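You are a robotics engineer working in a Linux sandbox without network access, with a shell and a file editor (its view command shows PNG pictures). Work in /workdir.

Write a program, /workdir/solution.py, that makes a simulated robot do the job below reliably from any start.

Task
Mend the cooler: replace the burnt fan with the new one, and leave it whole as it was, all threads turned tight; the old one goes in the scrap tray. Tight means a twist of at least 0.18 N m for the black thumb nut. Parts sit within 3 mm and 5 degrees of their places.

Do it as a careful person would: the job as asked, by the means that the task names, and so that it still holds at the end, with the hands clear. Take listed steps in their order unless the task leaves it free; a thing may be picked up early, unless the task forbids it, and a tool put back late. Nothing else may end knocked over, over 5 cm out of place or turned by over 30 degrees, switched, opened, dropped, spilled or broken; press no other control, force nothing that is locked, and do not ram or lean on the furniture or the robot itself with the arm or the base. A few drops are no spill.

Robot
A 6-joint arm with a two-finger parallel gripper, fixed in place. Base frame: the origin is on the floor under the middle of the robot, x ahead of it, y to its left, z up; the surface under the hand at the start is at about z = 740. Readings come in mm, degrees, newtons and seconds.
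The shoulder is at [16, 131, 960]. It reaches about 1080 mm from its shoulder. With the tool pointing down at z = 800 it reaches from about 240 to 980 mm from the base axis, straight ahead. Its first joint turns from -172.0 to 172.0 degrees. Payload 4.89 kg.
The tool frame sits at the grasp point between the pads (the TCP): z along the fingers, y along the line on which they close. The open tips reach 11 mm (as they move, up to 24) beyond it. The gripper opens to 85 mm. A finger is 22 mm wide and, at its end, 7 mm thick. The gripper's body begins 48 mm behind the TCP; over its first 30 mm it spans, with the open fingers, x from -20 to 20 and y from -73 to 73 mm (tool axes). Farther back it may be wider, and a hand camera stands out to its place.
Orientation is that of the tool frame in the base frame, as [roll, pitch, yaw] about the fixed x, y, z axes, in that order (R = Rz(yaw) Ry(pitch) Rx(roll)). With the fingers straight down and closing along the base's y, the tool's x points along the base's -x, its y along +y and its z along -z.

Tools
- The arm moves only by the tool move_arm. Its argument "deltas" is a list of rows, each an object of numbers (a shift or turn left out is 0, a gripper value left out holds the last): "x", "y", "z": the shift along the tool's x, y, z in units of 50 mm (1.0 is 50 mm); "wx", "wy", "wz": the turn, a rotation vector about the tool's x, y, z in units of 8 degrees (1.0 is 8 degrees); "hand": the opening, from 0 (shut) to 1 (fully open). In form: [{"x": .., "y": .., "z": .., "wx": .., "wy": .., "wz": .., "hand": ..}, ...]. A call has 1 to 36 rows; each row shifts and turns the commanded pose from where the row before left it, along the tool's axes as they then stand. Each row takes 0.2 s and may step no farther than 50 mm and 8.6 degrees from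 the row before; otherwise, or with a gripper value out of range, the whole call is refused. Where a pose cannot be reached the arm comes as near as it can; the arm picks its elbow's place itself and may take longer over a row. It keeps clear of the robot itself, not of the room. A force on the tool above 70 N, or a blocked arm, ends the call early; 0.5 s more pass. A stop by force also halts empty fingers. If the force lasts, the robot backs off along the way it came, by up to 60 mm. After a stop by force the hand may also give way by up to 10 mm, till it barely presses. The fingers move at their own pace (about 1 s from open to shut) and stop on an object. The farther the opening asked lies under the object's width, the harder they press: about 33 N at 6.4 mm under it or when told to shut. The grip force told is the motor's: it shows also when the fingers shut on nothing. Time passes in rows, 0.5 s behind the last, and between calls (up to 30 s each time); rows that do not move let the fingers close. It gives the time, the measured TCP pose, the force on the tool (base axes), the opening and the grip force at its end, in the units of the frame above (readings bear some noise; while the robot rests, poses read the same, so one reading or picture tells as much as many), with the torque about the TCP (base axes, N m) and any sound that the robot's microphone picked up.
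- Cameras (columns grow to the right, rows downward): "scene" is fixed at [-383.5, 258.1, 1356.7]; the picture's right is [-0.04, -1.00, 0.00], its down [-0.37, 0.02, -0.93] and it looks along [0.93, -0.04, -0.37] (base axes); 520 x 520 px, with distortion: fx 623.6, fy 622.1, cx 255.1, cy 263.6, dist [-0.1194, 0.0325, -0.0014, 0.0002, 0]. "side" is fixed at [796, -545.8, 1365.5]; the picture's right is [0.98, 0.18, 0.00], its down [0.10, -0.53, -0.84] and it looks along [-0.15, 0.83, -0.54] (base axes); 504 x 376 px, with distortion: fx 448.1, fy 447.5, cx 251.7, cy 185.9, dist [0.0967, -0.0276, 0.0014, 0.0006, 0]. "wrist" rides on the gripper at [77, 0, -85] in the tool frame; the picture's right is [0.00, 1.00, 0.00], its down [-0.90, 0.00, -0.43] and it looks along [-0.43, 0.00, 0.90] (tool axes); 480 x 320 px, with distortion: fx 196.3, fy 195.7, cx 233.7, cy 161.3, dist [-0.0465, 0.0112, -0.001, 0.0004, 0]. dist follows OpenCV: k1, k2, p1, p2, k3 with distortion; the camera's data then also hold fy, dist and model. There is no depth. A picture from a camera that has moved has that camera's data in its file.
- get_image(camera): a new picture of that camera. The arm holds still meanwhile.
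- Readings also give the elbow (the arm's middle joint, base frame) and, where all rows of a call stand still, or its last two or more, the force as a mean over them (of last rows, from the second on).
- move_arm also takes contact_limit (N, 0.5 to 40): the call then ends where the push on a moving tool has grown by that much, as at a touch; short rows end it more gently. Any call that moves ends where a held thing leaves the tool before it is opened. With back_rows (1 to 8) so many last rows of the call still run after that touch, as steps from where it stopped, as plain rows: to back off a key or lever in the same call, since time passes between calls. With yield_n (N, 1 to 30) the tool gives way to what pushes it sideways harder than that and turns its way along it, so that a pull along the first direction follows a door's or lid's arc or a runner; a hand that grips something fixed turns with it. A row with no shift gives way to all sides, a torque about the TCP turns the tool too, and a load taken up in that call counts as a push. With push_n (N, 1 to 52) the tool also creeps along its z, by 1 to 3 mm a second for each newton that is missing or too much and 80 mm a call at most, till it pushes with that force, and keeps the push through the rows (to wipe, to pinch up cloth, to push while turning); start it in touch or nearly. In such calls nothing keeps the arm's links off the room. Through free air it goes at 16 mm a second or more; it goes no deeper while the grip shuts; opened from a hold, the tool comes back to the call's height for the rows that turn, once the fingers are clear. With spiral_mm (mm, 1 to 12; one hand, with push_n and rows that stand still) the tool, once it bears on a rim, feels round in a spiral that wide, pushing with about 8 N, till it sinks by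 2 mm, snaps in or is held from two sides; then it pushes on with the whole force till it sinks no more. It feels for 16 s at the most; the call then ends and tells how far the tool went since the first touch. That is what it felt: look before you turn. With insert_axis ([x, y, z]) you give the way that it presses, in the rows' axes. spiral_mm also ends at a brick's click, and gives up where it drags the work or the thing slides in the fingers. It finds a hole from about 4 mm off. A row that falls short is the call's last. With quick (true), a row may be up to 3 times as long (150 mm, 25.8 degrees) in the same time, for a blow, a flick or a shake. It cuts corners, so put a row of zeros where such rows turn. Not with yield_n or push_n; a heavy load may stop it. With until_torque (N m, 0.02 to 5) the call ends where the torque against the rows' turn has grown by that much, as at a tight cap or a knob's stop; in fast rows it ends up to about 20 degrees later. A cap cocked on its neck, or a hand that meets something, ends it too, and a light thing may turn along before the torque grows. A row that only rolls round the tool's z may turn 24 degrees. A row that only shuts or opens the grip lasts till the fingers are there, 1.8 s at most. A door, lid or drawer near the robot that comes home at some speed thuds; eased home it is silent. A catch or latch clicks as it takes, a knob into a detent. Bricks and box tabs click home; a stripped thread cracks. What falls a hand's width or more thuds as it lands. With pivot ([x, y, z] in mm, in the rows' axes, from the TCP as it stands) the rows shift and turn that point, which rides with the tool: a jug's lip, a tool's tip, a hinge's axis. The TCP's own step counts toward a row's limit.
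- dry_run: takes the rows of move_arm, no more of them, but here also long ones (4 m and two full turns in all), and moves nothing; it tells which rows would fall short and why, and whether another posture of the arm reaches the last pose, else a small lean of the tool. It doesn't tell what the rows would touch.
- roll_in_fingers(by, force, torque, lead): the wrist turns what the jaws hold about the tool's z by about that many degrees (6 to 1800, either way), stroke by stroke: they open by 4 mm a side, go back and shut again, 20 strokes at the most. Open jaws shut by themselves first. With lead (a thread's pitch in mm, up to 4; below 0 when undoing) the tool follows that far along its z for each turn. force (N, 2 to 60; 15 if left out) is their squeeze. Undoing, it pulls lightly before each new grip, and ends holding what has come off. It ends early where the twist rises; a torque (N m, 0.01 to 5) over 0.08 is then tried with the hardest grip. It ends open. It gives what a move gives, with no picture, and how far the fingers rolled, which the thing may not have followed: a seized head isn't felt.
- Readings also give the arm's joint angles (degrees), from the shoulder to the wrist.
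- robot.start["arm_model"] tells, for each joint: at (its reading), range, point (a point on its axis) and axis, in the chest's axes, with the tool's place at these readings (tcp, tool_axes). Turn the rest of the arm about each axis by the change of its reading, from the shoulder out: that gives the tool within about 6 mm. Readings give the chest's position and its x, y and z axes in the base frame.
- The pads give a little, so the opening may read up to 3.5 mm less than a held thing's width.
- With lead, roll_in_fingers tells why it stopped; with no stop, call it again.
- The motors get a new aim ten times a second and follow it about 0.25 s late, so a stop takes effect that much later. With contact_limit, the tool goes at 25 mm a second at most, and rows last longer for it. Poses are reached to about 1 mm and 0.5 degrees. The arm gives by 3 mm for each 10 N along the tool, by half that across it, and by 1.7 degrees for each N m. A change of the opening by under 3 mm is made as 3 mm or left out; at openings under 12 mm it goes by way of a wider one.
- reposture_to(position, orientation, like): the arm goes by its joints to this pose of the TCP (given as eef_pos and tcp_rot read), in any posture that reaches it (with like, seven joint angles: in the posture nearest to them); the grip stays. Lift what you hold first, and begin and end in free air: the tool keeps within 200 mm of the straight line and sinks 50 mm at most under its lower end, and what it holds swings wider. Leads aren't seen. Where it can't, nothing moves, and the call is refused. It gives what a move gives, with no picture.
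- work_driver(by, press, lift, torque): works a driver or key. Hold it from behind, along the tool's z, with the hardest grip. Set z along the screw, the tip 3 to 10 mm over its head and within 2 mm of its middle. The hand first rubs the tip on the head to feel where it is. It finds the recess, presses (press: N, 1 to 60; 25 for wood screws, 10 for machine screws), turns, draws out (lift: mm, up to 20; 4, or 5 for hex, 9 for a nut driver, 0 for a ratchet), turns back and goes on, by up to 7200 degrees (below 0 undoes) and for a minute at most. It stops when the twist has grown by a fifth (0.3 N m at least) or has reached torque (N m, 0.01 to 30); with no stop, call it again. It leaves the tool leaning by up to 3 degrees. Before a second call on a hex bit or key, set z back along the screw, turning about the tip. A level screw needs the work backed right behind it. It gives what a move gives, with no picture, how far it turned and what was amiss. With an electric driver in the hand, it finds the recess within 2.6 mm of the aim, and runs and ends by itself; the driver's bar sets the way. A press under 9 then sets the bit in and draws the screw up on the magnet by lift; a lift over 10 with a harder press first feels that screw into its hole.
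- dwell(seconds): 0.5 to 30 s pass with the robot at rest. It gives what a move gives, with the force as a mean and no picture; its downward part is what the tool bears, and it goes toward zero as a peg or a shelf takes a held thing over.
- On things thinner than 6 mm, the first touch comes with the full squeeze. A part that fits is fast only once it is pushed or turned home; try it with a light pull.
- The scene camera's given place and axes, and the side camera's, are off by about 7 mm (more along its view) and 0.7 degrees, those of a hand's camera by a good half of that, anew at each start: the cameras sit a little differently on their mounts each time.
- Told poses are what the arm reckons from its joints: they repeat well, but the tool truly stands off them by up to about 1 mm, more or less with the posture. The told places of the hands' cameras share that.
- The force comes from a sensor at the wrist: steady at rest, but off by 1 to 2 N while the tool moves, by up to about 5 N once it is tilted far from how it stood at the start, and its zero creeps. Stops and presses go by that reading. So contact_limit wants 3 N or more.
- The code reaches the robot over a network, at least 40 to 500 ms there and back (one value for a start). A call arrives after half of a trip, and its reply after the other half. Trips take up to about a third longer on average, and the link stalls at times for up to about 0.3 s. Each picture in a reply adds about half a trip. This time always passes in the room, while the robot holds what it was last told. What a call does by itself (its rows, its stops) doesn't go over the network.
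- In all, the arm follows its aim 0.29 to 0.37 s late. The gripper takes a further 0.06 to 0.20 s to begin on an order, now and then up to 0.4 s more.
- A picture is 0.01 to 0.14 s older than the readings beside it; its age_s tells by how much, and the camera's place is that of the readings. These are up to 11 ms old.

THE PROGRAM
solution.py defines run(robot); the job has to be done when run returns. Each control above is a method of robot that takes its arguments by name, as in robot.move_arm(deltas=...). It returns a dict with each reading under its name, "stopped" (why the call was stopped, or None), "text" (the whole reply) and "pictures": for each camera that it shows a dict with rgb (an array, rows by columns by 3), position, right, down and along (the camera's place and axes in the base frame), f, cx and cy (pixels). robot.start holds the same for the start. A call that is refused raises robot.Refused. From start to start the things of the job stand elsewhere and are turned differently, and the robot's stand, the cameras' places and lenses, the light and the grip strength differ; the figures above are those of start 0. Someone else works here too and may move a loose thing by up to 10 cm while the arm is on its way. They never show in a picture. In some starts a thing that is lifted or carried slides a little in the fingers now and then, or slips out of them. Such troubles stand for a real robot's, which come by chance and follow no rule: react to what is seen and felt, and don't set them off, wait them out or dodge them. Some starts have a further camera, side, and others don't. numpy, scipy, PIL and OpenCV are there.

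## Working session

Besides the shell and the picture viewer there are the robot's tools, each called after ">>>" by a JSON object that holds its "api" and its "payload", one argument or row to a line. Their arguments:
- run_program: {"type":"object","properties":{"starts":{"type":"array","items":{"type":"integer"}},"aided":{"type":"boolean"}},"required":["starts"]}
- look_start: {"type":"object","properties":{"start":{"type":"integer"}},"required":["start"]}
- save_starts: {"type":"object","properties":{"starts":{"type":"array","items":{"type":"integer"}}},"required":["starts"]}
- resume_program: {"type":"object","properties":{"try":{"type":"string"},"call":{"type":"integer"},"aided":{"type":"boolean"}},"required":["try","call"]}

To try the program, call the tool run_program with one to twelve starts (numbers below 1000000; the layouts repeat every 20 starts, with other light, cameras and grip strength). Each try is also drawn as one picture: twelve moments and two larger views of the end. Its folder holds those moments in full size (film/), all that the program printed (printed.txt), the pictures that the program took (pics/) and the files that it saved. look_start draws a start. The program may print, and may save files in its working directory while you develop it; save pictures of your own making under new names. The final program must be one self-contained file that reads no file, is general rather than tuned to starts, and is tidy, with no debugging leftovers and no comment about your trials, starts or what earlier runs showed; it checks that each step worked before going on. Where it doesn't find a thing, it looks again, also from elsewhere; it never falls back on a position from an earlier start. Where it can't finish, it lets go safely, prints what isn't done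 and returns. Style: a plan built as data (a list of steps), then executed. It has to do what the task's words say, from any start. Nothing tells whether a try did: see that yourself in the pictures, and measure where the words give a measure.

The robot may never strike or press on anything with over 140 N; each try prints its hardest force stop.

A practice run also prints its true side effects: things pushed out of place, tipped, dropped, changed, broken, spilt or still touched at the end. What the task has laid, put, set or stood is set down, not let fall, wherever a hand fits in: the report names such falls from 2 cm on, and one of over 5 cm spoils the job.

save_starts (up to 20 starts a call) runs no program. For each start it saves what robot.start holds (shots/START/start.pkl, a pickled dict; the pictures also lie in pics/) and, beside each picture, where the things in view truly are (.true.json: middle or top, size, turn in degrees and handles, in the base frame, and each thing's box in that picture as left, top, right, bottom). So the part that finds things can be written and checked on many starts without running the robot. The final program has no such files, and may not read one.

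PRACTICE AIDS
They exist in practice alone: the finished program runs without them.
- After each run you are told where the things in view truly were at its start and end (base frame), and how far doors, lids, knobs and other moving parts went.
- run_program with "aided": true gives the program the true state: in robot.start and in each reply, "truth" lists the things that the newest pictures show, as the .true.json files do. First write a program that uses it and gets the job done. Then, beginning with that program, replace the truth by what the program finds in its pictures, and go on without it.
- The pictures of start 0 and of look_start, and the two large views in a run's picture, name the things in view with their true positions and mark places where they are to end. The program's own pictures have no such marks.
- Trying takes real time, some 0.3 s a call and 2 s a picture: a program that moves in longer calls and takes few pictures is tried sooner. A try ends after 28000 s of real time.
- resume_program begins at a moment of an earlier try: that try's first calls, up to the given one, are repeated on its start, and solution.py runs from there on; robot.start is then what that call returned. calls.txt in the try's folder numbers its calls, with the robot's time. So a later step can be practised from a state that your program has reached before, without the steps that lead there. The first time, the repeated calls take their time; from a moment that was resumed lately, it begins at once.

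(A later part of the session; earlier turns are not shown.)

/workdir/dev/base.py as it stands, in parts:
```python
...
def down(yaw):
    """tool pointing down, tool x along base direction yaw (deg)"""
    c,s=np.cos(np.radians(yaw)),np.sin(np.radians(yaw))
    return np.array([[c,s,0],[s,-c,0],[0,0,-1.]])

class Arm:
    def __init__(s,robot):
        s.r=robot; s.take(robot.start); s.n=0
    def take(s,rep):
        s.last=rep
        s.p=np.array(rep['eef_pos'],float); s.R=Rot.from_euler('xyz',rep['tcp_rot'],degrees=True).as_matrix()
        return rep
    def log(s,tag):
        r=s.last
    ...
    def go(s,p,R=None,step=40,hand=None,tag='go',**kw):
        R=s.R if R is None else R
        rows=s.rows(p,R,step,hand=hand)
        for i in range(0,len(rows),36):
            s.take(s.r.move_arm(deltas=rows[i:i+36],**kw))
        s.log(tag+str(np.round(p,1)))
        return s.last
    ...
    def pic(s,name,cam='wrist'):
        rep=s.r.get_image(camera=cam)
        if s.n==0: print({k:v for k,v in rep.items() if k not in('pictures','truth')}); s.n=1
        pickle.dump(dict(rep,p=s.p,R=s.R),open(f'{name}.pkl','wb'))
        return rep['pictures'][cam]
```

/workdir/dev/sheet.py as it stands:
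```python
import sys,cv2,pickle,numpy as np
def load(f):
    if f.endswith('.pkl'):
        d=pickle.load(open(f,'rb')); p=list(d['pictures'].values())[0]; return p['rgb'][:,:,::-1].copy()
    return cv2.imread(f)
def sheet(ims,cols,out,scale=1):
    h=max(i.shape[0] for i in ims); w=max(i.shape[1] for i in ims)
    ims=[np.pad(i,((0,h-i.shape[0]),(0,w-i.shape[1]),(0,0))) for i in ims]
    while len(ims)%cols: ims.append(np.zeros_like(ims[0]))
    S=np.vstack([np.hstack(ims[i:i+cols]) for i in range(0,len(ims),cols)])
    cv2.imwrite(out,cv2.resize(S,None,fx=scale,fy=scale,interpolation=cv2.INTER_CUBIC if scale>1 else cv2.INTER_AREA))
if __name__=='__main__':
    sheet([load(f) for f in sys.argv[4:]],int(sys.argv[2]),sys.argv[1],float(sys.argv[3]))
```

>>> {"api": "run_program", "payload": {
  "starts": [10],
  "aided": true
}}

```text
start 10: the program ran to its end; ended at 208 s after 49 calls; force stops 0; side effects: none; picture: runs/004_start10/film.png
truly, at the start (base frame, mm): fan middle [630.0, -106.0, 800.0], turned -90.0 degrees; fan middle [746.0, -192.0, 754.0], turned 38.0 degrees; fan middle [630.0, -194.0, 800.0], turned -90.0 degrees; blue fan frame middle [630.0, -150.0, 819.0], turned -90.0 degrees; yellow filter cassette middle [630.0, -150.0, 830.0], turned -90.0 degrees; fan grille middle [630.0, -150.0, 840.0], turned -90.0 degrees; black thumb nut middle [630.0, -68.0, 853.0], turned -90.0 degrees; black thumb nut middle [630.0, -232.0, 853.0], turned -90.0 degrees; burnt fan middle [630.0, -150.0, 800.0], turned -90.0 degrees; scrap tray top [658.0, -457.0, 744.0], turned -107.0 degrees; leaflet middle [895.0, -140.0, 873.0], turned -90.0 degrees; scrap tray middle [658.0, -457.0, 755.0], turned -107.0 degrees
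truly, at the end (base frame, mm): fan middle [630.0, -106.0, 800.0], turned -90.0 degrees; fan middle [746.0, -192.0, 754.0], turned 38.0 degrees; fan middle [630.0, -194.0, 800.0], turned -90.0 degrees; blue fan frame middle [630.0, -150.0, 819.0], turned -90.0 degrees; yellow filter cassette middle [630.0, -150.0, 830.0], turned -90.0 degrees; fan grille middle [630.0, -150.0, 841.0], turned -90.0 degrees; black thumb nut middle [630.0, -68.0, 857.0], turned -90.0 degrees; black thumb nut middle [630.0, -232.0, 853.0], turned -90.0 degrees; burnt fan middle [630.0, -150.0, 800.0], turned -90.0 degrees; scrap tray top [658.0, -457.0, 744.0], turned -107.0 degrees; leaflet middle [895.0, -140.0, 873.0], turned -90.0 degrees; scrap tray middle [658.0, -457.0, 755.0], turned -107.0 degrees
j7 -37.0 stop stopped in row 6: the force on the tool changed by as much as was asked; the commanded pose now lies on the row's line, as far along as the tool got pics []
t: 55.6
go[ 480. -150.  780.] t 56.6 p [479.9, -149.7, 779.5] rot [179.7, 0.0, 180.0] F [0.1, 0.4, 0.0] T [-0.04, 0.02, -0.01] w 0.0 ff 25.4 j7 -37.2 stop None pics []
go[ 480. -150.  900.] t 58.1 p [479.4, -150.0, 900.4] rot [179.9, -0.1, 180.0] F [-0.3, -0.1, 0.2] T [0.01, -0.05, 0.0] w 45.6 ff 0.2 j7 -37.1 stop None pics []
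go[630. -68. 900.] t 59.9 p [630.5, -67.4, 899.1] rot [-179.7, -0.2, 180.0] F [0.1, 0.0, -0.3] T [-0.02, -0.03, 0.02] w 45.6 ff 0.0 j7 -20.1 stop None pics []
go[630. -68. 873.] t 61.3 p [630.2, -68.9, 873.3] rot [179.8, 0.3, -180.0] F [-0.1, 1.3, 0.9] T [-0.16, -0.04, -0.01] w 45.6 ff 0.1 j7 -20.5 stop None pics []
t: 99.3
eef_pos: [630.4, -67.9, 874.7]
tcp_rot: [179.3, 0.2, 179.9]
contact_force: [0.6, 0.6, 0.3]
mean force: [0.49, 0.62, 0.42]
wrist_torque: [-0.1, 0.06, 0.01]
gripper_width: 38.9
finger_force: 0.1
joint angles: [-20.6, 20.5, 0.0, 107.4, 127.9, 89.3, -20.5]
elbow: [202.0, -45.9, 1358.0]
chest position: [0.1, 0.1, 960.0]
chest axes: [[1.0, 0.0, 0.0], [0.0, 1.0, 0.0], [0.0, 0.0, 1.0]]
fingers rolled: -360.0
strokes: 4
   TRUTH [('black thumb nut', [630.0, -68.0, 854.0], -90.0, 0), ('black thumb nut', [630.0, -232.0, 853.0], -90.0, 0)]
t: 139.2
eef_pos: [630.2, -67.8, 875.9]
tcp_rot: [179.3, 0.0, 179.8]
contact_force: [-0.4, 0.2, 0.4]
mean force: [-0.3, 0.36, 0.62]
wrist_torque: [-0.02, -0.08, -0.01]
gripper_width: 38.9
finger_force: 0.1
joint angles: [-20.6, 20.5, 0.0, 107.3, 127.5, 89.4, -20.4]
elbow: [202.0, -45.9, 1358.0]
chest position: [0.1, 0.1, 960.0]
chest axes: [[1.0, 0.0, 0.0], [0.0, 1.0, 0.0], [0.0, 0.0, 1.0]]
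fingers rolled: -360.0
strokes: 4
   TRUTH [('black thumb nut', [630.0, -68.0, 855.0], -90.0, 0), ('black thumb nut', [630.0, -232.0, 853.0], -90.0, 0)]
t: 208.0
eef_pos: [630.2, -68.0, 877.5]
tcp_rot: [179.3, -0.1, 179.8]
contact_force: [0.3, 1.1, 0.3]
mean force: [0.24, 1.09, 0.23]
wrist_torque: [-0.16, 0.01, 0.01]
gripper_width: 38.9
finger_force: 0.0
joint angles: [-20.5, 20.4, 0.0, 107.1, 127.1, 89.4, -20.4]
elbow: [201.1, -45.0, 1358.0]
chest position: [0.1, 0.1, 960.0]
chest axes: [[1.0, 0.0, 0.0], [0.0, 1.0, 0.0], [0.0, 0.0, 1.0]]
fingers rolled: -720.0
strokes: 6
   TRUTH [('black thumb nut', [630.0, -68.0, 857.0], -90.0, 0), ('black thumb nut', [630.0, -232.0, 853.0], -90.0, 0)]
{'stopped': None, 'text': 'taken', 'taken': ''}
```

```bash
cd /workdir; head -45 runs/004_start10/printed.txt | sed 's/pics \[\]//; s/stopped in row/SR/; s/: the force on the tool.*//' | cut -c1-150 | grep -v '^t:'; ls -la --time-style=full-iso runs/004_start10/ | head
```

```text
cmd[ 630. -150.  950.] t 1.6 p [629.5, -150.2, 950.5] rot [-180.0, -0.1, -180.0] F [-0.3, 0.3, 0.3] T [-0.03, -0.07, 0.03] w 85.3 ff 0.2 j7 -27.9 stop
   dwell t 3.2 p [629.3, -150.2, 950.4] rot [-180.0, 0.0, -180.0] F [-0.6, 0.3, 0.4] T [-0.04, -0.09, 0.04] w 85.3 ff 0.1 j7 -27.9 stop None 
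   zero t 4.1 p [629.3, -150.2, 950.4] rot [-180.0, 0.0, -180.0] F [-0.6, 0.3, 0.5] T [-0.03, -0.09, 0.04] w 85.3 ff 0.1 j7 -27.9 stop None 
cmd[480. -50. 900.] t 7.3 p [480.1, -50.5, 899.8] rot [179.8, 0.0, 90.2] F [-0.4, 1.0, 0.1] T [-0.11, -0.07, 0.03] w 85.3 ff 0.1 j7 64.4 stop None 
   dwell t 8.9 p [479.8, -50.0, 900.0] rot [179.9, 0.0, 89.8] F [-0.6, 0.8, 0.7] T [-0.1, -0.1, 0.02] w 85.3 ff 0.0 j7 64.9 stop None 
   zero t 9.9 p [479.8, -50.1, 900.0] rot [179.9, 0.0, 89.8] F [-0.4, 0.9, 0.9] T [-0.11, -0.08, 0.02] w 85.3 ff 0.0 j7 64.9 stop None 
cmd[ 480. -250.  900.] t 11.8 p [479.6, -250.4, 899.5] rot [179.9, -0.1, 89.8] F [-0.3, 0.6, 0.4] T [-0.08, -0.07, 0.02] w 85.3 ff 0.1 j7 43.4 stop No
   dwell t 13.4 p [479.7, -250.1, 899.6] rot [179.8, 0.0, 89.8] F [-0.1, 0.5, 0.3] T [-0.08, -0.04, 0.02] w 85.3 ff 0.0 j7 43.4 stop None 
   zero t 14.4 p [479.7, -250.1, 899.6] rot [179.8, 0.0, 89.8] F [-0.4, 0.7, 0.2] T [-0.1, -0.07, 0.02] w 85.3 ff 0.0 j7 43.4 stop None 
cmd[480. -50. 850.] t 17.6 p [479.7, -49.8, 849.3] rot [-180.0, 0.0, -179.9] F [0.1, 0.6, 0.5] T [-0.08, -0.02, 0.02] w 85.3 ff 0.0 j7 -25.4 stop None
   dwell t 19.2 p [479.7, -50.1, 849.4] rot [179.9, 0.1, -180.0] F [0.0, 0.4, 0.5] T [-0.06, -0.03, 0.02] w 85.3 ff 0.0 j7 -25.4 stop None 
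   zero t 20.2 p [479.7, -50.1, 849.4] rot [179.9, 0.1, -180.0] F [0.0, 0.3, 0.8] T [-0.05, -0.03, 0.02] w 85.3 ff 0.0 j7 -25.4 stop None 
cmd[ 480. -150.  800.] t 21.5 p [479.7, -150.6, 799.2] rot [179.7, 0.1, 180.0] F [-0.1, 0.1, 0.5] T [-0.02, -0.03, 0.01] w 85.3 ff 0.1 j7 -37.4 stop N
   dwell t 23.1 p [479.6, -150.3, 799.2] rot [179.9, 0.1, -180.0] F [-0.2, 0.3, 0.6] T [-0.03, -0.03, 0.02] w 85.3 ff 0.1 j7 -37.3 stop None 
   zero t 24.1 p [479.6, -150.2, 799.1] rot [179.9, 0.1, -180.0] F [0.0, 0.2, 0.6] T [-0.02, -0.01, 0.02] w 85.3 ff 0.0 j7 -37.3 stop None 
hand 85 t 25.1 p [479.6, -150.2, 799.1] rot [179.9, 0.1, -180.0] F [-0.1, 0.3, 0.6] T [-0.03, -0.04, 0.02] w 85.3 ff 0.1 j7 -37.3 stop None 
go[ 480. -150.  770.] t 26.1 p [479.7, -150.2, 770.2] rot [179.8, 0.0, -180.0] F [-0.1, 0.5, 0.9] T [-0.09, -0.02, 0.03] w 85.3 ff 0.0 j7 -37.3 stop N
go[ 480. -150.  740.] t 29.1 p [480.3, -149.9, 750.8] rot [-179.8, -0.3, -180.0] F [-0.6, 0.3, 1.1] T [-0.03, -0.12, 0.01] w 85.3 ff 0.2 j7 -36.9 stop
go[ 480. -150.  780.] t 30.1 p [479.6, -150.0, 779.8] rot [179.9, 0.1, -180.0] F [-0.1, 0.5, -0.8] T [-0.07, -0.01, 0.0] w 85.3 ff 0.1 j7 -37.3 stop N
hand 60 t 31.7 p [479.1, -150.0, 780.3] rot [179.9, 0.2, -180.0] F [0.3, 0.8, -0.3] T [-0.07, 0.02, -0.01] w 60.5 ff 0.1 j7 -37.3 stop None 
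go[ 480. -150.  770.] t 32.7 p [480.5, -149.9, 769.7] rot [179.9, 0.2, -180.0] F [-0.4, 0.5, 0.4] T [-0.07, -0.07, 0.05] w 60.5 ff 0.1 j7 -37.2 stop N
go[ 480. -150.  740.] t 34.9 p [480.4, -150.2, 758.6] rot [-179.8, -0.1, -180.0] F [0.2, 0.0, 1.9] T [0.03, -0.03, 0.03] w 60.5 ff 0.1 j7 -37.0 stop S
go[ 480. -150.  780.] t 35.9 p [480.4, -149.9, 780.1] rot [179.9, 0.2, 180.0] F [-0.4, 0.9, 0.6] T [-0.1, -0.06, 0.0] w 60.5 ff 0.1 j7 -37.2 stop None
hand 52 t 37.0 p [480.4, -149.9, 780.1] rot [179.8, 0.2, 180.0] F [-0.2, 0.8, 0.5] T [-0.1, -0.05, 0.01] w 52.4 ff 0.0 j7 -37.2 stop None 
go[ 480. -150.  770.] t 38.0 p [479.4, -149.6, 770.0] rot [-179.8, -0.1, -180.0] F [-0.4, 0.4, 1.5] T [-0.06, -0.07, 0.02] w 52.4 ff 0.1 j7 -37.0 stop
go[ 480. -150.  740.] t 40.2 p [480.3, -150.0, 760.5] rot [-179.8, -0.1, -180.0] F [0.1, 0.6, 0.8] T [-0.07, -0.01, 0.01] w 52.4 ff 0.2 j7 -37.0 stop 
go[ 480. -150.  780.] t 41.1 p [479.6, -149.7, 779.5] rot [179.8, 0.2, -180.0] F [0.0, 0.1, -0.1] T [0.0, -0.02, -0.01] w 52.4 ff 0.1 j7 -37.3 stop No
hand 40 t 42.5 p [479.0, -150.0, 780.0] rot [179.8, 0.2, -180.0] F [-0.4, 0.4, 0.0] T [-0.03, -0.08, 0.0] w 40.5 ff 0.1 j7 -37.4 stop None 
go[ 480. -150.  770.] t 43.5 p [480.1, -150.3, 770.1] rot [-179.8, -0.1, 180.0] F [-0.6, 0.1, 0.5] T [-0.02, -0.09, 0.04] w 40.5 ff 0.1 j7 -37.0 stop 
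go[ 480. -150.  740.] t 45.4 p [480.2, -150.5, 762.4] rot [-179.9, -0.1, 180.0] F [1.2, 0.5, 0.6] T [-0.04, 0.14, 0.01] w 40.5 ff 0.0 j7 -37.1 stop SR
go[ 480. -150.  780.] t 46.4 p [480.7, -149.5, 779.4] rot [-179.8, -0.1, 180.0] F [0.2, -0.2, 0.2] T [0.05, 0.03, 0.0] w 40.5 ff 0.1 j7 -36.9 stop Non
hand 26 t 47.8 p [480.5, -149.5, 779.9] rot [179.8, 0.2, 180.0] F [-0.1, 0.2, 0.4] T [-0.04, -0.02, 0.01] w 26.5 ff 0.1 j7 -37.2 stop None 
go[ 480. -150.  770.] t 48.8 p [479.7, -150.1, 770.5] rot [-179.8, -0.1, -180.0] F [-0.4, 0.7, 1.1] T [-0.09, -0.09, 0.0] w 26.5 ff 0.0 j7 -37.0 stop 
go[ 480. -150.  740.] t 50.5 p [480.1, -150.4, 763.8] rot [-179.8, -0.1, -180.0] F [0.8, 1.1, 0.7] T [-0.15, 0.1, 0.03] w 26.5 ff 0.1 j7 -37.1 stop SR
go[ 480. -150.  780.] t 51.5 p [479.7, -149.3, 779.8] rot [-179.8, -0.1, -180.0] F [0.7, 0.4, 0.4] T [-0.05, 0.09, 0.03] w 26.5 ff 0.1 j7 -36.9 stop N
hand 0 t 52.9 p [479.6, -149.6, 779.9] rot [179.8, 0.2, 180.0] F [0.3, 0.5, 0.0] T [-0.07, 0.04, 0.01] w 0.0 ff 25.8 j7 -37.3 stop None 
go[ 480. -150.  770.] t 53.9 p [480.4, -150.2, 769.8] rot [-179.8, -0.1, 180.0] F [0.8, 0.3, 1.0] T [-0.03, 0.1, 0.01] w 0.0 ff 25.5 j7 -37.0 stop Non
go[ 480. -150.  740.] t 55.6 p [480.5, -150.2, 764.0] rot [-179.8, -0.1, 180.0] F [-1.0, 1.2, 0.6] T [-0.14, -0.15, 0.02] w 0.0 ff 26.0 j7 -37.0 stop 
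go[ 480. -150.  780.] t 56.6 p [479.9, -149.7, 779.5] rot [179.7, 0.0, 180.0] F [0.1, 0.4, 0.0] T [-0.04, 0.02, -0.01] w 0.0 ff 25.4 j7 -37.2 stop Non
total 1520
drwxr-xr-x 4 agent agent    4096 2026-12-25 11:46:32.708165843 +0000 .
drwxr-xr-x 5 agent agent    4096 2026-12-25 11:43:47.480173263 +0000 ..
-rw-r--r-- 1 agent agent     931 1970-01-01 00:00:00.000000000 +0000 calls.txt
drwxr-xr-x 2 agent agent    4096 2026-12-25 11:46:32.692165843 +0000 film
-rw-r--r-- 1 agent agent 1051982 1970-01-01 00:00:00.000000000 +0000 film.png
-rw-r--r-- 1 agent agent  463162 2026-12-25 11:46:20.526511064 +0000 n1.pkl
drwxr-xr-x 2 agent agent    4096 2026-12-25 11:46:20.513627395 +0000 pics
-rw-r--r-- 1 agent agent    9128 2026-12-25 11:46:20.520166390 +0000 printed.txt
-rw-r--r-- 1 agent agent    3346 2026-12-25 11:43:47.490962879 +0000 solution.py
```

```bash
cd /workdir; tail -8 runs/004_start10/calls.txt; cat > dev/e3.py <<'EOF'
def tr(a,name):
    rep=a.r.get_image(camera='side')
    print('   TRUTH',[(t['name'],t.get('centre'),t.get('yaw'),t.get('tilt')) for t in rep['truth'] if name in t['name']])
def short(t):
    return ' | '.join(l for l in t.split('\n') if not l.startswith(('chest','elbow','joint','tcp_rot','mean')))
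def run(robot):
    a=Arm(robot)
    for i in range(4):
        a.take(robot.roll_in_fingers(by=-1800,lead=-1.0,force=20)); print(short(a.last['text'])); tr(a,'nut')
        if a.last['finger_force']>3: break
    a.pic('n1')
    a.go(a.p+[0,0,15],step=5); a.pic('n2'); tr(a,'nut')
    a.go(a.p+[0,0,25],step=5); a.pic('n3')
    a.go([630,-150+82,930],down(180));
    a.go([700,-150+82,915],down(180)); a.pic('n4')
    a.pic('n5','side')
EOF
cat dev/base.py dev/e3.py > solution.py
```

```text
42 61.3 s move_arm
43 99.3 s roll_in_fingers
44 99.4 s get_image
45 139.2 s roll_in_fingers
46 139.3 s get_image
47 208.0 s roll_in_fingers
48 208.1 s get_image
49 208.2 s get_image
```

>>> {"api": "resume_program", "payload": {
  "try": "runs/004_start10",
  "call": 47,
  "aided": true
}}

```text
start 10: the program ran to its end; ended at 283 s after 12 calls; force stops 0; side effects: fb nut is still touched; picture: runs/005_start10/film.png
truly, at the start (base frame, mm): fan middle [630.0, -106.0, 800.0], turned -90.0 degrees; fan middle [746.0, -192.0, 754.0], turned 38.0 degrees; fan middle [630.0, -194.0, 800.0], turned -90.0 degrees; blue fan frame middle [630.0, -150.0, 819.0], turned -90.0 degrees; yellow filter cassette middle [630.0, -150.0, 830.0], turned -90.0 degrees; fan grille middle [630.0, -150.0, 840.0], turned -90.0 degrees; black thumb nut middle [630.0, -68.0, 853.0], turned -90.0 degrees; black thumb nut middle [630.0, -232.0, 853.0], turned -90.0 degrees; burnt fan middle [630.0, -150.0, 800.0], turned -90.0 degrees; scrap tray top [658.0, -457.0, 744.0], turned -107.0 degrees; leaflet middle [895.0, -140.0, 873.0], turned -90.0 degrees; scrap tray middle [658.0, -457.0, 755.0], turned -107.0 degrees
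truly, at the end (base frame, mm): fan middle [630.0, -106.0, 800.0], turned -90.0 degrees; fan middle [746.0, -192.0, 754.0], turned 38.0 degrees; fan middle [630.0, -194.0, 800.0], turned -90.0 degrees; blue fan frame middle [630.0, -150.0, 819.0], turned -90.0 degrees; yellow filter cassette middle [630.0, -150.0, 830.0], turned -90.0 degrees; fan grille middle [630.0, -150.0, 841.0], turned -90.0 degrees; black thumb nut middle [700.0, -68.0, 895.0], turned -89.0 degrees; black thumb nut middle [630.0, -232.0, 853.0], turned -90.0 degrees; burnt fan middle [630.0, -150.0, 800.0], turned -90.0 degrees; scrap tray top [658.0, -457.0, 744.0], turned -107.0 degrees; leaflet middle [895.0, -140.0, 873.0], turned -90.0 degrees; scrap tray middle [658.0, -457.0, 755.0], turned -107.0 degrees
t: 273.7 | eef_pos: [630.2, -67.6, 884.7] | contact_force: [-0.1, 0.2, -0.3] | wrist_torque: [0.0, -0.02, 0.01] | gripper_width: 25.9 | finger_force: 34.7 | fingers rolled: -850.0 | strokes: 6 | stopped: it has come off its thread and is still held
   TRUTH [('black thumb nut', [630.0, -68.0, 865.0], 41.0, 1), ('black thumb nut', [630.0, -232.0, 853.0], -90.0, 0)]
{'stopped': None, 'text': 'taken', 'taken': ''}
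go[630.2 -67.6 899.7] t 275.4 p [630.2, -67.7, 899.8] rot [179.5, 0.4, -50.1] F [-0.5, 1.0, -0.4] T [-0.14, -0.1, 0.01] w 25.9 ff 34.6 j7 -150.1 stop None pics []
   TRUTH [('black thumb nut', [630.0, -68.0, 880.0], 41.0, 1), ('black thumb nut', [630.0, -232.0, 853.0], -90.0, 0)]
go[630.2 -67.7 924.8] t 277.5 p [630.7, -68.3, 925.5] rot [179.5, 0.4, -50.1] F [0.7, 0.8, -0.4] T [-0.12, 0.11, 0.0] w 25.9 ff 34.6 j7 -150.1 stop None pics []
go[630 -68 930] t 281.9 p [630.5, -67.8, 929.7] rot [179.8, -0.1, -179.6] F [-0.2, 0.4, -0.8] T [-0.04, -0.06, -0.01] w 25.9 ff 34.7 j7 -20.7 stop None pics []
go[700 -68 915] t 283.1 p [700.5, -67.9, 915.3] rot [-179.8, 0.0, 179.9] F [-0.3, 0.4, 0.0] T [-0.03, -0.07, 0.01] w 25.9 ff 35.0 j7 -17.9 stop None pics []
```

```bash
cd /workdir; cd runs/005_start10; python3 ../../dev/sheet.py ../../v/a.png 2 1.6 n1.pkl n2.pkl n3.pkl n4.pkl
```

```text
(no output)
```

View /workdir/v/a.png

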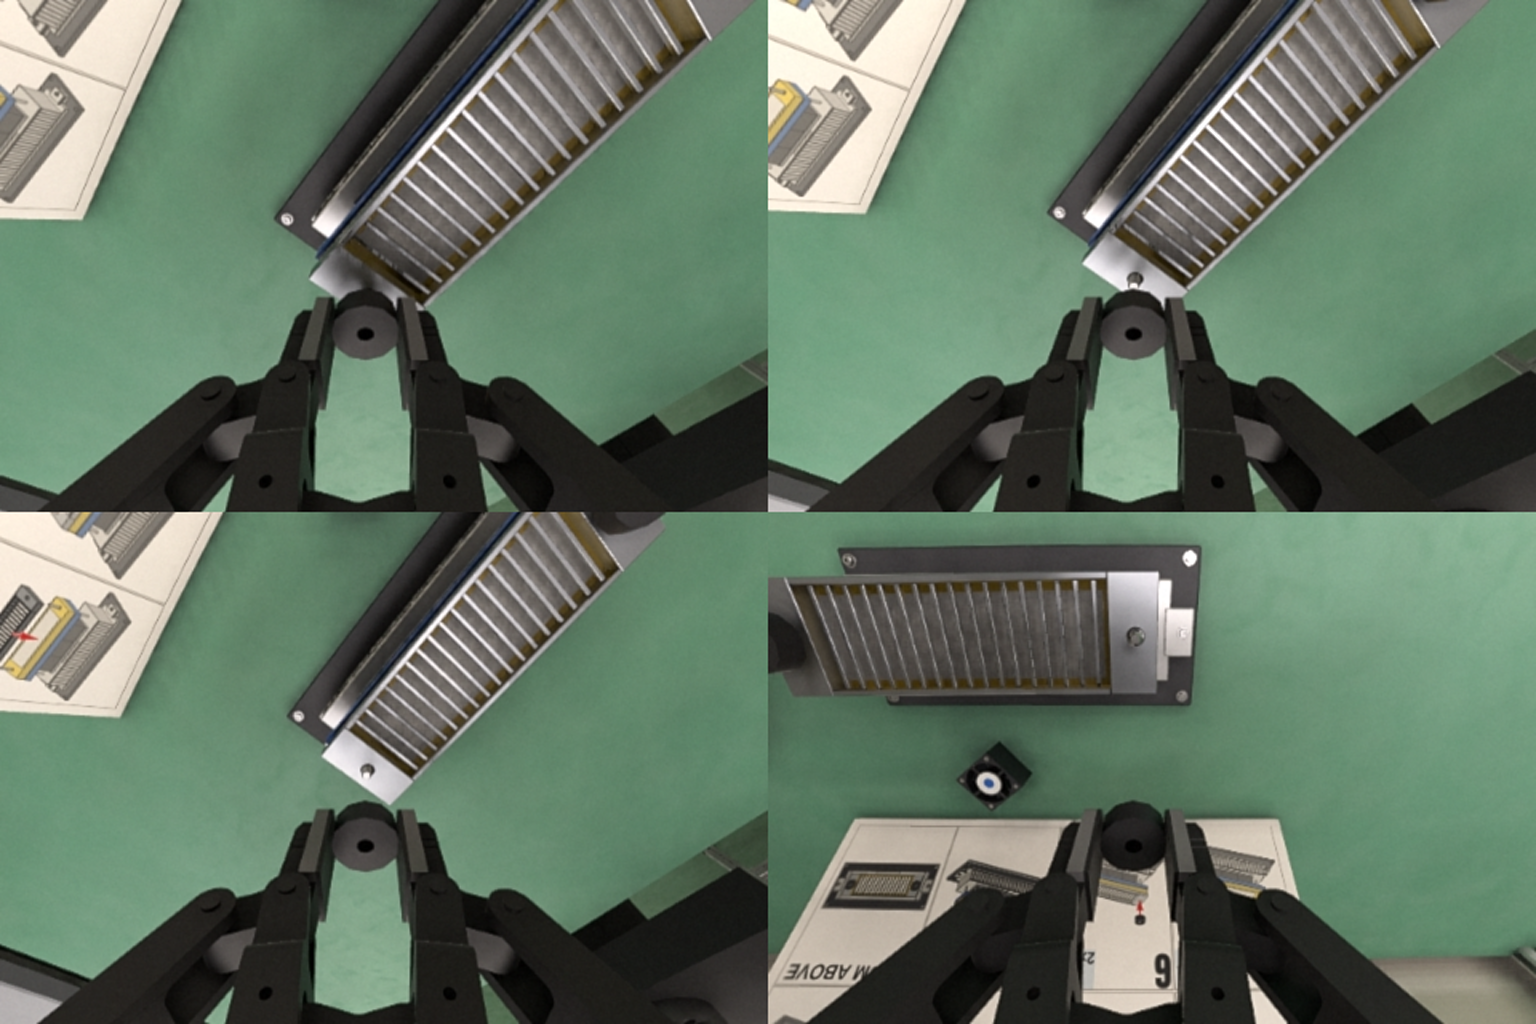

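```bash
cd /workdir; python3 - <<'EOF'
s=open('dev/base.py').read()
s=s[:s.index('class Arm')]+'''
def short(t):
    return ' | '.join(l for l in t.split('\\n') if not l.startswith(('chest','elbow','joint','tcp_rot','mean')))
def tr(a,name,cam='side'):
    rep=a.r.get_image(camera=cam)
    print('   TRUTH',[(t['name'][-9:],t.get('centre'),t.get('yaw'),t.get('tilt')) for t in rep['truth'] if any(n in t['name'] for n in name.split(','))])
def tip(w): return float(np.interp(w,[0,26,40,52,60,85],[24,23.8,22.4,20.5,18.6,10.8]))
class Arm:
    def __init__(s,robot):
        s.r=robot; s.take(robot.start,True)
    def take(s,rep,sync=False):
        s.last=rep
        s.p=np.array(rep['eef_pos'],float); s.R=Rot.from_euler('xyz',rep['tcp_rot'],degrees=True).as_matrix()
        if sync or rep['stopped']: s.cp,s.cR=s.p.copy(),s.R.copy()
        return rep
    def log(s,tag):
        r=s.last
        print(tag,'t',r['t'],'p',r['eef_pos'],r['tcp_rot'],'F',r['contact_force'],'Tz',r['wrist_torque'][2],'w',r['gripper_width'],'ff',r['finger_force'],'j7',r['joint angles'][-1],(r['stopped'] or '')[:70],r.get('sound',''))
    def rows(s,p,R,step=40,turn=8,hand=None):
        p0,R0=s.cp,s.cR
        p=np.array(p,float)
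        rv=Rot.from_matrix(R0.T@R).as_rotvec(degrees=True)
        n=max(1,int(np.ceil(np.linalg.norm(p-p0)/step)),int(np.ceil(np.linalg.norm(rv)/turn)))
        out=[];Rc=R0
        for i in range(n):
            d=Rc.T@(p-p0)/n/50; w=rv/n/8
            row=dict(x=d[0],y=d[1],z=d[2],wx=w[0],wy=w[1],wz=w[2])
            row={k:float(v) for k,v in row.items()}
            if hand is not None: row['hand']=hand/85
            out.append(row); Rc=Rc@Rot.from_rotvec(rv/n,degrees=True).as_matrix()
        return out
    def go(s,p,R=None,step=40,hand=None,tag='go',quiet=False,**kw):
        R=s.cR if R is None else R
        rows=s.rows(p,R,step,hand=hand)
        s.cp,s.cR=np.array(p,float),R
        for i in range(0,len(rows),36):
            s.take(s.r.move_arm(deltas=rows[i:i+36],**kw))
            if s.last['stopped']: break
        if not quiet or s.last['stopped']: s.log(tag+str(np.round(p,1)))
        return s.last
    def raw(s,rows,tag='raw',**kw):
        for r in rows:
            s.cp=s.cp+s.cR@np.array([r.get(k,0) for k in 'xyz'])*50
            s.cR=s.cR@Rot.from_rotvec(np.array([r.get(k,0) for k in ('wx','wy','wz')])*8,degrees=True).as_matrix()
        s.take(s.r.move_arm(deltas=rows,**kw),sync='push_n' in kw or 'yield_n' in kw); s.log(tag); return s.last
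    def hand(s,w):
        s.take(s.r.move_arm(deltas=[dict(hand=w/85)])); s.log('hand %s'%w); return s.last
    def pic(s,name,cam='wrist'):
        rep=s.r.get_image(camera=cam)
        pickle.dump(dict(rep,p=s.p,R=s.R,w=s.last['gripper_width']),open(f'{name}.pkl','wb'))
        return rep['pictures'][cam]
'''
open('dev/base.py','w').write(s)
EOF
cat > dev/e4.py <<'EOF'
def run(robot):
    a=Arm(robot)
    c=np.array([630,-150,0.])
    D=down(180); Y=down(90)
    def setdown(xy,R,ztcp,w):
        a.go([a.p[0],a.p[1],930],quiet=True); a.go([*xy,930],R,quiet=True); a.go([*xy,ztcp+8],R,quiet=True)
        a.go([*xy,ztcp-6],R,step=2,contact_limit=4); a.hand(w); a.go([*xy,ztcp+40],R,step=20,quiet=True)
    a.go([630,-68,930],D)
    setdown([620,40],D,768,45); a.pic('t_nut')
    a.go([620,40,930],D,quiet=True); a.go([630,-232,930],D,quiet=True); a.go([630,-232,872],D,step=20)
    a.raw([dict(wz=3)]*6,'wind')
    for i in range(10):
        a.hand(0)
        a.raw([dict(wz=-3,z=-1/15/50)]*13,'undo')
        a.raw([dict(z=-1.5/50)]*2+[{}]*2,'pull'); f=a.last['contact_force'][2]
        tr(a,'nut')
        if f>-3: break
        a.raw([dict(z=3/50)],'back')
        a.hand(38)
        a.raw([dict(wz=3)]*13,'wind')
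    a.go(a.cp+[0,0,20],step=10)
    a.raw([dict(wz=3)]*7,'wind')
    setdown([680,40],D,768,45)
    for name,w,ztip,zfoot,xy in (('grille',52,830,836,[500,-150]),('cass',48,826.5,824,[410,-150]),('frame',52,815.5,814,[320,-150])):
        a.go([a.p[0],a.p[1],930],quiet=True); a.go(c+[0,0,930],Y,hand=w+14,quiet=True); a.go(c+[0,0,895],Y,quiet=True); a.pic('c_'+name)
        z=max(ztip,zfoot+1)+tip(w)
        a.go(c+[0,0,z+2],Y,step=20); a.hand(w-8); a.pic('g_'+name)
        a.go(c+[0,0,z+45],Y,step=4,contact_limit=8); a.pic('l_'+name); tr(a,'grille,cass,frame')
        setdown(xy,Y,z+2-zfoot+740,w+14); a.go([*xy,850],Y,quiet=True); a.pic('t_'+name)
    a.go([a.p[0],a.p[1],930],quiet=True); a.go(c+[0,0,930],Y,hand=56,quiet=True)
    a.go(c+[0,0,895],Y,quiet=True); a.pic('c_fans')
    a.go(c+[0,0,824],Y,step=20); a.hand(32); a.pic('g_burnt')
    a.go(c+[0,0,895],Y,step=4,contact_limit=8); a.pic('l_burnt')
    a.go([658,-457,930],D); a.pic('tray')
    setdown([658,-457],D,824-786+744,56); a.pic('t_burnt')
    a.go([658,-457,930],D); a.go(c+[0,0,930],Y);a.go(c+[0,-50,880],Y); a.pic('seat'); a.go(c+[60,0,880],D); a.pic('seat2'); a.go(c+[0,0,880],D); a.pic('seat3');a.pic('seat4','side')
EOF
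cat dev/base.py dev/e4.py > solution.py; cat runs/005_start10/calls.txt | tail -4
```

```text
56 281.9 s move_arm
57 283.1 s move_arm
58 283.1 s get_image
59 283.3 s get_image
```

>>> {"api": "resume_program", "payload": {
  "try": "runs/005_start10",
  "call": 57,
  "aided": true
}}

```text
start 10: the program ran to its end; ended at 513 s after 154 calls; force stops 0; side effects: none; picture: runs/006_start10/film.png
truly, at the start (base frame, mm): fan middle [630.0, -106.0, 800.0], turned -90.0 degrees; fan middle [746.0, -192.0, 754.0], turned 38.0 degrees; fan middle [630.0, -194.0, 800.0], turned -90.0 degrees; blue fan frame middle [630.0, -150.0, 819.0], turned -90.0 degrees; yellow filter cassette middle [630.0, -150.0, 830.0], turned -90.0 degrees; fan grille middle [630.0, -150.0, 840.0], turned -90.0 degrees; black thumb nut middle [630.0, -68.0, 853.0], turned -90.0 degrees; black thumb nut middle [630.0, -232.0, 853.0], turned -90.0 degrees; burnt fan middle [630.0, -150.0, 800.0], turned -90.0 degrees; scrap tray top [658.0, -457.0, 744.0], turned -107.0 degrees; leaflet middle [895.0, -140.0, 873.0], turned -90.0 degrees; scrap tray middle [658.0, -457.0, 755.0], turned -107.0 degrees
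truly, at the end (base frame, mm): fan middle [630.0, -106.0, 800.0], turned -90.0 degrees; fan middle [746.0, -192.0, 754.0], turned 38.0 degrees; fan middle [630.0, -194.0, 800.0], turned -90.0 degrees; blue fan frame middle [319.0, -149.0, 745.0], turned -90.0 degrees; yellow filter cassette middle [410.0, -149.0, 746.0], turned -90.0 degrees; fan grille middle [500.0, -150.0, 744.0], turned -90.0 degrees; black thumb nut middle [621.0, 40.0, 748.0], turned -89.0 degrees; black thumb nut middle [797.0, -14.0, 748.0], turned 48.0 degrees; burnt fan middle [656.0, -458.0, 758.0], turned 0.0 degrees; scrap tray top [658.0, -457.0, 744.0], turned -107.0 degrees; leaflet middle [907.0, -143.0, 873.0], turned -92.0 degrees; scrap tray middle [658.0, -457.0, 755.0], turned -107.0 degrees
0.0, 90.0] F [0.5, 0.1, 0.6] Tz 0.01 w 48.1 ff 27.4 j7 46.2 stopped in row 7: the force on the tool changed by as much as was aske 
hand 62 t 451.2 p [410.0, -148.9, 765.9] [179.8, 0.0, 90.0] F [0.6, 0.0, 0.9] Tz 0.0 w 62.1 ff 0.1 j7 46.2  
go[ 630. -150.  838.] t 459.5 p [630.1, -150.6, 837.8] [-180.0, 0.0, 90.0] F [0.3, 0.4, 0.1] Tz 0.02 w 65.9 ff 0.1 j7 62.1  
hand 44 t 461.8 p [630.0, -150.5, 837.9] [-180.0, 0.0, 90.0] F [0.2, 0.6, 0.2] Tz 0.02 w 52.1 ff 27.8 j7 62.1  
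go[ 630. -150.  881.] t 464.9 p [630.2, -150.5, 880.0] [-180.0, 0.0, 90.0] F [0.4, 0.3, -0.6] Tz -0.01 w 52.1 ff 26.9 j7 62.1  
   TRUTH [('fan frame', [630.0, -150.0, 861.0], -90.0, 0), (' cassette', [410.0, -149.0, 746.0], -90.0, 0), ('an grille', [500.0, -150.0, 744.0], -90.0, 0)]
go[ 320. -150.  758.] t 472.6 p [319.2, -150.1, 764.0] [-180.0, 0.1, 90.0] F [0.0, -0.3, -0.7] Tz -0.01 w 52.1 ff 26.7 j7 33.4 stopped in row 7: the force on the tool changed by as much as was aske 
hand 66 t 474.0 p [319.2, -150.1, 763.9] [-180.0, 0.0, 90.0] F [-0.4, 0.3, 0.1] Tz -0.02 w 65.9 ff 0.0 j7 33.4  
go[ 630. -150.  824.] t 483.1 p [630.9, -150.5, 822.8] [180.0, 0.0, 90.0] F [0.6, 0.0, 0.4] Tz 0.04 w 55.9 ff 0.1 j7 62.1  
hand 32 t 485.4 p [630.7, -150.5, 823.1] [180.0, 0.0, 90.0] F [0.2, 0.3, 0.7] Tz 0.04 w 40.0 ff 27.4 j7 62.1  
go[ 630. -150.  895.] t 489.9 p [630.1, -150.5, 893.3] [180.0, 0.0, 90.0] F [-0.3, 0.6, -0.2] Tz 0.0 w 40.0 ff 27.5 j7 62.1  
go[ 658 -457  930] t 493.3 p [657.8, -457.9, 927.6] [179.8, -0.1, 179.7] F [-0.1, 0.3, 0.4] Tz 0.0 w 40.0 ff 27.2 j7 -47.4  
go[ 658 -457  776] t 498.9 p [657.5, -457.8, 781.2] [179.9, -0.1, 179.6] F [0.1, 0.7, 1.4] Tz 0.01 w 40.0 ff 27.1 j7 -47.3 stopped in row 6: the force on the tool changed by as much as was aske 
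hand 56 t 500.2 p [657.5, -457.8, 781.3] [179.9, -0.1, 179.6] F [0.1, 0.7, 0.7] Tz 0.01 w 55.9 ff 0.0 j7 -47.3  
go[ 658 -457  930] t 503.2 p [658.0, -456.9, 929.5] [179.9, 0.0, -179.9] F [-0.1, 1.0, 0.2] Tz 0.02 w 55.9 ff 0.2 j7 -47.7  
go[ 630. -150.  930.] t 506.4 p [629.0, -149.7, 929.3] [180.0, 0.0, 90.3] F [0.6, 0.6, 0.6] Tz 0.01 w 55.9 ff 0.1 j7 61.8  
go[ 630. -200.  880.] t 507.6 p [629.1, -199.3, 879.4] [180.0, -0.1, 90.3] F [0.6, 0.1, -0.4] Tz 0.01 w 55.9 ff 0.0 j7 57.5  
go[ 690. -150.  880.] t 511.0 p [688.9, -149.5, 879.9] [-179.8, 0.0, -179.8] F [0.1, 0.0, 0.7] Tz -0.01 w 55.9 ff 0.1 j7 -25.5  
go[ 630. -150.  880.] t 512.3 p [629.0, -149.4, 879.7] [-179.8, 0.2, -179.9] F [0.1, 0.6, 0.4] Tz 0.0 w 55.9 ff 0.1 j7 -27.9
```

```bash
cd /workdir; grep -v '^wind\|^back\|^hand 38' runs/006_start10/printed.txt | head -62 | cut -c1-170 | sed 's/stopped in row/SR/'
```

```text
go[630 -68 930] t 284.2 p [630.3, -68.1, 929.8] [-179.9, 0.0, 179.9] F [-0.5, 0.6, 0.7] Tz 0.04 w 25.9 ff 35.4 j7 -20.1  
go[620  40 762] t 290.0 p [621.0, 39.9, 768.4] [-179.9, 0.0, 179.9] F [0.6, 0.4, 0.8] Tz 0.03 w 25.9 ff 35.0 j7 -9.5 SR 6: the force on the tool changed by as
hand 45 t 291.4 p [621.0, 39.9, 768.4] [-179.9, 0.0, 179.9] F [0.4, 0.4, 0.2] Tz 0.03 w 44.8 ff 0.1 j7 -9.5  
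go[ 630 -232  872] t 297.8 p [629.0, -232.7, 870.9] [179.9, 0.0, 179.9] F [-0.4, 0.0, 0.0] Tz 0.03 w 44.8 ff 0.0 j7 -34.8  
hand 0 t 301.4 p [629.0, -232.8, 870.9] [-179.9, 0.1, 35.9] F [0.6, 0.0, 0.2] Tz 0.05 w 25.7 ff 35.5 j7 109.3  
undo t 304.6 p [629.1, -230.7, 872.1] [-179.9, 0.3, -39.3] F [-0.5, 3.5, 0.8] Tz -0.03 w 25.7 ff 34.7 j7 -175.4  
pull t 306.1 p [629.1, -230.7, 872.1] [180.0, 0.2, -39.3] F [1.3, 3.9, -3.4] Tz -0.01 w 25.7 ff 35.0 j7 -175.4  
   TRUTH [('thumb nut', [621.0, 40.0, 748.0], -89.0, 0), ('thumb nut', [630.0, -232.0, 854.0], -165.0, 0)]
hand 0 t 313.6 p [629.1, -232.0, 872.9] [-179.8, 0.2, 8.7] F [0.3, 1.3, 0.7] Tz 0.0 w 25.7 ff 35.1 j7 136.6  
undo t 317.0 p [629.5, -231.0, 873.8] [-179.8, 0.2, -39.4] F [1.1, 3.5, 0.5] Tz -0.03 w 25.7 ff 34.9 j7 -175.3  
pull t 318.6 p [629.6, -231.1, 873.8] [-179.9, 0.4, -39.4] F [1.1, 4.8, -5.1] Tz -0.02 w 25.7 ff 35.2 j7 -175.4  
   TRUTH [('thumb nut', [621.0, 40.0, 748.0], -89.0, 0), ('thumb nut', [630.0, -232.0, 855.0], 147.0, 0)]
hand 0 t 325.7 p [629.5, -231.8, 873.7] [-179.9, 0.0, 8.6] F [0.1, -0.1, 0.4] Tz 0.03 w 25.9 ff 34.6 j7 136.7  
undo t 329.1 p [629.5, -231.4, 874.6] [-179.8, 0.1, -39.5] F [2.7, 3.3, -1.2] Tz 0.0 w 25.9 ff 34.9 j7 -175.2  
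pull t 330.6 p [629.5, -231.4, 874.6] [-179.8, 0.1, -39.2] F [4.2, 2.8, -6.0] Tz 0.0 w 25.9 ff 34.4 j7 -175.5  
   TRUTH [('thumb nut', [621.0, 40.0, 748.0], -89.0, 0), ('thumb nut', [630.0, -232.0, 856.0], 100.0, 0)]
hand 0 t 338.1 p [629.4, -231.8, 875.4] [-180.0, 0.1, 8.5] F [0.2, -0.5, 0.3] Tz 0.02 w 25.9 ff 34.6 j7 136.8  
undo t 341.5 p [629.4, -231.3, 876.0] [180.0, 0.1, -39.4] F [2.3, 2.6, -0.5] Tz 0.0 w 25.9 ff 34.6 j7 -175.3  
pull t 343.1 p [629.4, -231.3, 876.0] [180.0, 0.2, -39.2] F [4.8, 2.8, -6.8] Tz 0.02 w 25.9 ff 35.0 j7 -175.5  
   TRUTH [('thumb nut', [621.0, 40.0, 748.0], -89.0, 0), ('thumb nut', [630.0, -232.0, 857.0], 52.0, 0)]
hand 0 t 350.3 p [629.1, -232.0, 876.5] [-179.9, -0.1, 8.5] F [0.6, 1.1, 0.8] Tz -0.01 w 25.9 ff 35.6 j7 136.7  
undo t 353.7 p [629.3, -231.2, 877.3] [-179.8, 0.0, -39.3] F [2.0, 2.3, 0.8] Tz -0.01 w 25.9 ff 34.5 j7 -175.5  
pull t 355.3 p [629.3, -231.2, 877.3] [-179.9, 0.1, -39.2] F [1.2, 3.7, -5.6] Tz 0.02 w 25.9 ff 34.7 j7 -175.6  
   TRUTH [('thumb nut', [621.0, 40.0, 748.0], -89.0, 0), ('thumb nut', [630.0, -232.0, 857.0], 4.0, 0)]
hand 0 t 363.2 p [629.5, -231.9, 877.8] [-179.9, 0.0, 8.4] F [0.2, 1.0, 1.2] Tz 0.02 w 25.9 ff 35.1 j7 136.8  
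undo t 366.5 p [629.6, -231.3, 878.4] [-179.8, 0.1, -39.3] F [2.0, 2.7, -0.7] Tz 0.0 w 25.9 ff 34.5 j7 -175.5  
pull t 368.1 p [629.6, -231.3, 878.4] [-179.7, 0.1, -39.2] F [3.7, 2.6, -5.6] Tz 0.0 w 25.9 ff 34.6 j7 -175.6  
   TRUTH [('thumb nut', [621.0, 40.0, 748.0], -89.0, 0), ('thumb nut', [630.0, -232.0, 858.0], -44.0, 0)]
hand 0 t 376.0 p [629.2, -231.9, 879.2] [180.0, 0.1, 8.4] F [0.0, 0.2, 1.1] Tz 0.05 w 25.7 ff 35.0 j7 136.9  
undo t 379.6 p [629.3, -231.0, 879.8] [-179.9, 0.0, -39.2] F [1.3, 3.4, 0.2] Tz -0.01 w 25.7 ff 34.8 j7 -175.5  
pull t 381.1 p [629.3, -231.0, 879.9] [-179.9, 0.1, -39.2] F [3.7, 2.9, -6.8] Tz 0.03 w 25.7 ff 35.1 j7 -175.6  
   TRUTH [('thumb nut', [621.0, 40.0, 748.0], -89.0, 0), ('thumb nut', [630.0, -232.0, 859.0], -91.0, 0)]
hand 0 t 388.8 p [629.4, -231.9, 880.2] [179.9, 0.1, 8.5] F [0.1, -0.7, 0.8] Tz 0.01 w 25.7 ff 34.7 j7 136.8  
undo t 392.3 p [629.4, -231.7, 881.5] [-179.8, 0.2, -39.4] F [0.5, 0.5, 0.1] Tz 0.0 w 25.7 ff 34.8 j7 -175.4  
pull t 393.9 p [629.3, -231.6, 884.6] [-179.8, 0.1, -39.5] F [0.2, 0.7, 0.7] Tz -0.01 w 25.7 ff 34.1 j7 -175.4  
   TRUTH [('thumb nut', [621.0, 40.0, 748.0], -89.0, 0), ('thumb nut', [630.0, -232.0, 864.0], -139.0, 0)]
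go[ 630.  -232.   901.9] t 395.2 p [629.4, -231.6, 904.6] [-179.8, 0.1, -39.5] F [-0.2, 0.6, 0.1] Tz 0.0 w 25.7 ff 34.7 j7 -175.4  
go[680  40 762] t 404.8 p [798.4, -14.2, 774.8] [-179.9, -0.1, 152.7] F [0.7, 1.2, 0.7] Tz 0.02 w 25.7 ff 35.3 j7 15.8 SR 5: the force on the tool changed by 
hand 45 t 407.1 p [798.9, -13.5, 775.1] [-179.9, -0.1, 152.7] F [0.4, 0.7, 0.9] Tz 0.02 w 45.1 ff 0.1 j7 15.8  
go[ 630.  -150.   859.5] t 416.5 p [629.8, -149.0, 859.0] [179.9, -0.1, 90.0] F [-0.3, 0.7, 0.8] Tz 0.01 w 66.4 ff 0.0 j7 62.1  
hand 44 t 418.5 p [629.8, -149.0, 859.1] [179.9, -0.1, 90.0] F [-0.3, 0.4, 1.4] Tz 0.0 w 52.1 ff 28.0 j7 62.1  
go[ 630.  -150.   902.5] t 421.6 p [629.4, -148.9, 901.5] [179.9, -0.1, 90.0] F [-0.3, 0.1, -0.8] Tz 0.01 w 52.1 ff 26.8 j7 62.1  
   TRUTH [('fan frame', [630.0, -150.0, 819.0], -90.0, 0), (' cassette', [630.0, -150.0, 830.0], -90.0, 0), ('an grille', [629.0, -150.0, 883.0], -90.0, 0)]
go[ 500.  -150.   757.5] t 428.1 p [500.3, -149.2, 763.2] [179.9, -0.1, 90.0] F [0.5, 0.2, 1.1] Tz 0.03 w 52.1 ff 27.3 j7 54.5 SR 7: the force on the tool cha
hand 66 t 429.4 p [500.3, -149.2, 763.2] [179.9, -0.1, 90.0] F [0.5, 0.5, 0.5] Tz 0.03 w 65.9 ff 0.0 j7 54.5  
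go[ 630.  -150.   849.6] t 437.8 p [630.0, -149.6, 849.5] [179.9, -0.1, 90.0] F [-0.1, 0.3, 0.8] Tz 0.03 w 62.1 ff 0.0 j7 62.1  
hand 40 t 439.8 p [630.0, -149.6, 849.6] [179.8, -0.1, 90.0] F [-0.3, 0.4, 0.6] Tz 0.03 w 48.1 ff 27.5 j7 62.1  
go[ 630.  -150.   892.6] t 443.0 p [629.6, -149.8, 892.7] [179.8, -0.1, 90.0] F [-0.9, 0.2, 0.1] Tz 0.03 w 48.1 ff 27.4 j7 62.1  
   TRUTH [('fan frame', [630.0, -150.0, 819.0], -90.0, 0), (' cassette', [629.0, -149.0, 873.0], -90.0, 0), ('an grille', [500.0, -150.0, 744.0], -90.0, 0)]
go[ 410.  -150.   759.6] t 449.8 p [409.9, -148.9, 765.9] [179.8, 0.0, 90.0] F [0.5, 0.1, 0.6] Tz 0.01 w 48.1 ff 27.4 j7 46.2 SR 7: the force on the tool chan
hand 62 t 451.2 p [410.0, -148.9, 765.9] [179.8, 0.0, 90.0] F [0.6, 0.0, 0.9] Tz 0.0 w 62.1 ff 0.1 j7 46.2  
go[ 630. -150.  838.] t 459.5 p [630.1, -150.6, 837.8] [-180.0, 0.0, 90.0] F [0.3, 0.4, 0.1] Tz 0.02 w 65.9 ff 0.1 j7 62.1  
hand 44 t 461.8 p [630.0, -150.5, 837.9] [-180.0, 0.0, 90.0] F [0.2, 0.6, 0.2] Tz 0.02 w 52.1 ff 27.8 j7 62.1  
go[ 630. -150.  881.] t 464.9 p [630.2, -150.5, 880.0] [-180.0, 0.0, 90.0] F [0.4, 0.3, -0.6] Tz -0.01 w 52.1 ff 26.9 j7 62.1  
   TRUTH [('fan frame', [630.0, -150.0, 861.0], -90.0, 0), (' cassette', [410.0, -149.0, 746.0], -90.0, 0), ('an grille', [500.0, -150.0, 744.0], -90.0, 0)]
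go[ 320. -150.  758.] t 472.6 p [319.2, -150.1, 764.0] [-180.0, 0.1, 90.0] F [0.0, -0.3, -0.7] Tz -0.01 w 52.1 ff 26.7 j7 33.4 SR 7: the force on the tool cha
hand 66 t 474.0 p [319.2, -150.1, 763.9] [-180.0, 0.0, 90.0] F [-0.4, 0.3, 0.1] Tz -0.02 w 65.9 ff 0.0 j7 33.4  
go[ 630. -150.  824.] t 483.1 p [630.9, -150.5, 822.8] [180.0, 0.0, 90.0] F [0.6, 0.0, 0.4] Tz 0.04 w 55.9 ff 0.1 j7 62.1  
hand 32 t 485.4 p [630.7, -150.5, 823.1] [180.0, 0.0, 90.0] F [0.2, 0.3, 0.7] Tz 0.04 w 40.0 ff 27.4 j7 62.1  
go[ 630. -150.  895.] t 489.9 p [630.1, -150.5, 893.3] [180.0, 0.0, 90.0] F [-0.3, 0.6, -0.2] Tz 0.0 w 40.0 ff 27.5 j7 62.1  
go[ 658 -457  930] t 493.3 p [657.8, -457.9, 927.6] [179.8, -0.1, 179.7] F [-0.1, 0.3, 0.4] Tz 0.0 w 40.0 ff 27.2 j7 -47.4  
go[ 658 -457  776] t 498.9 p [657.5, -457.8, 781.2] [179.9, -0.1, 179.6] F [0.1, 0.7, 1.4] Tz 0.01 w 40.0 ff 27.1 j7 -47.3 SR 6: the force on the tool changed
```

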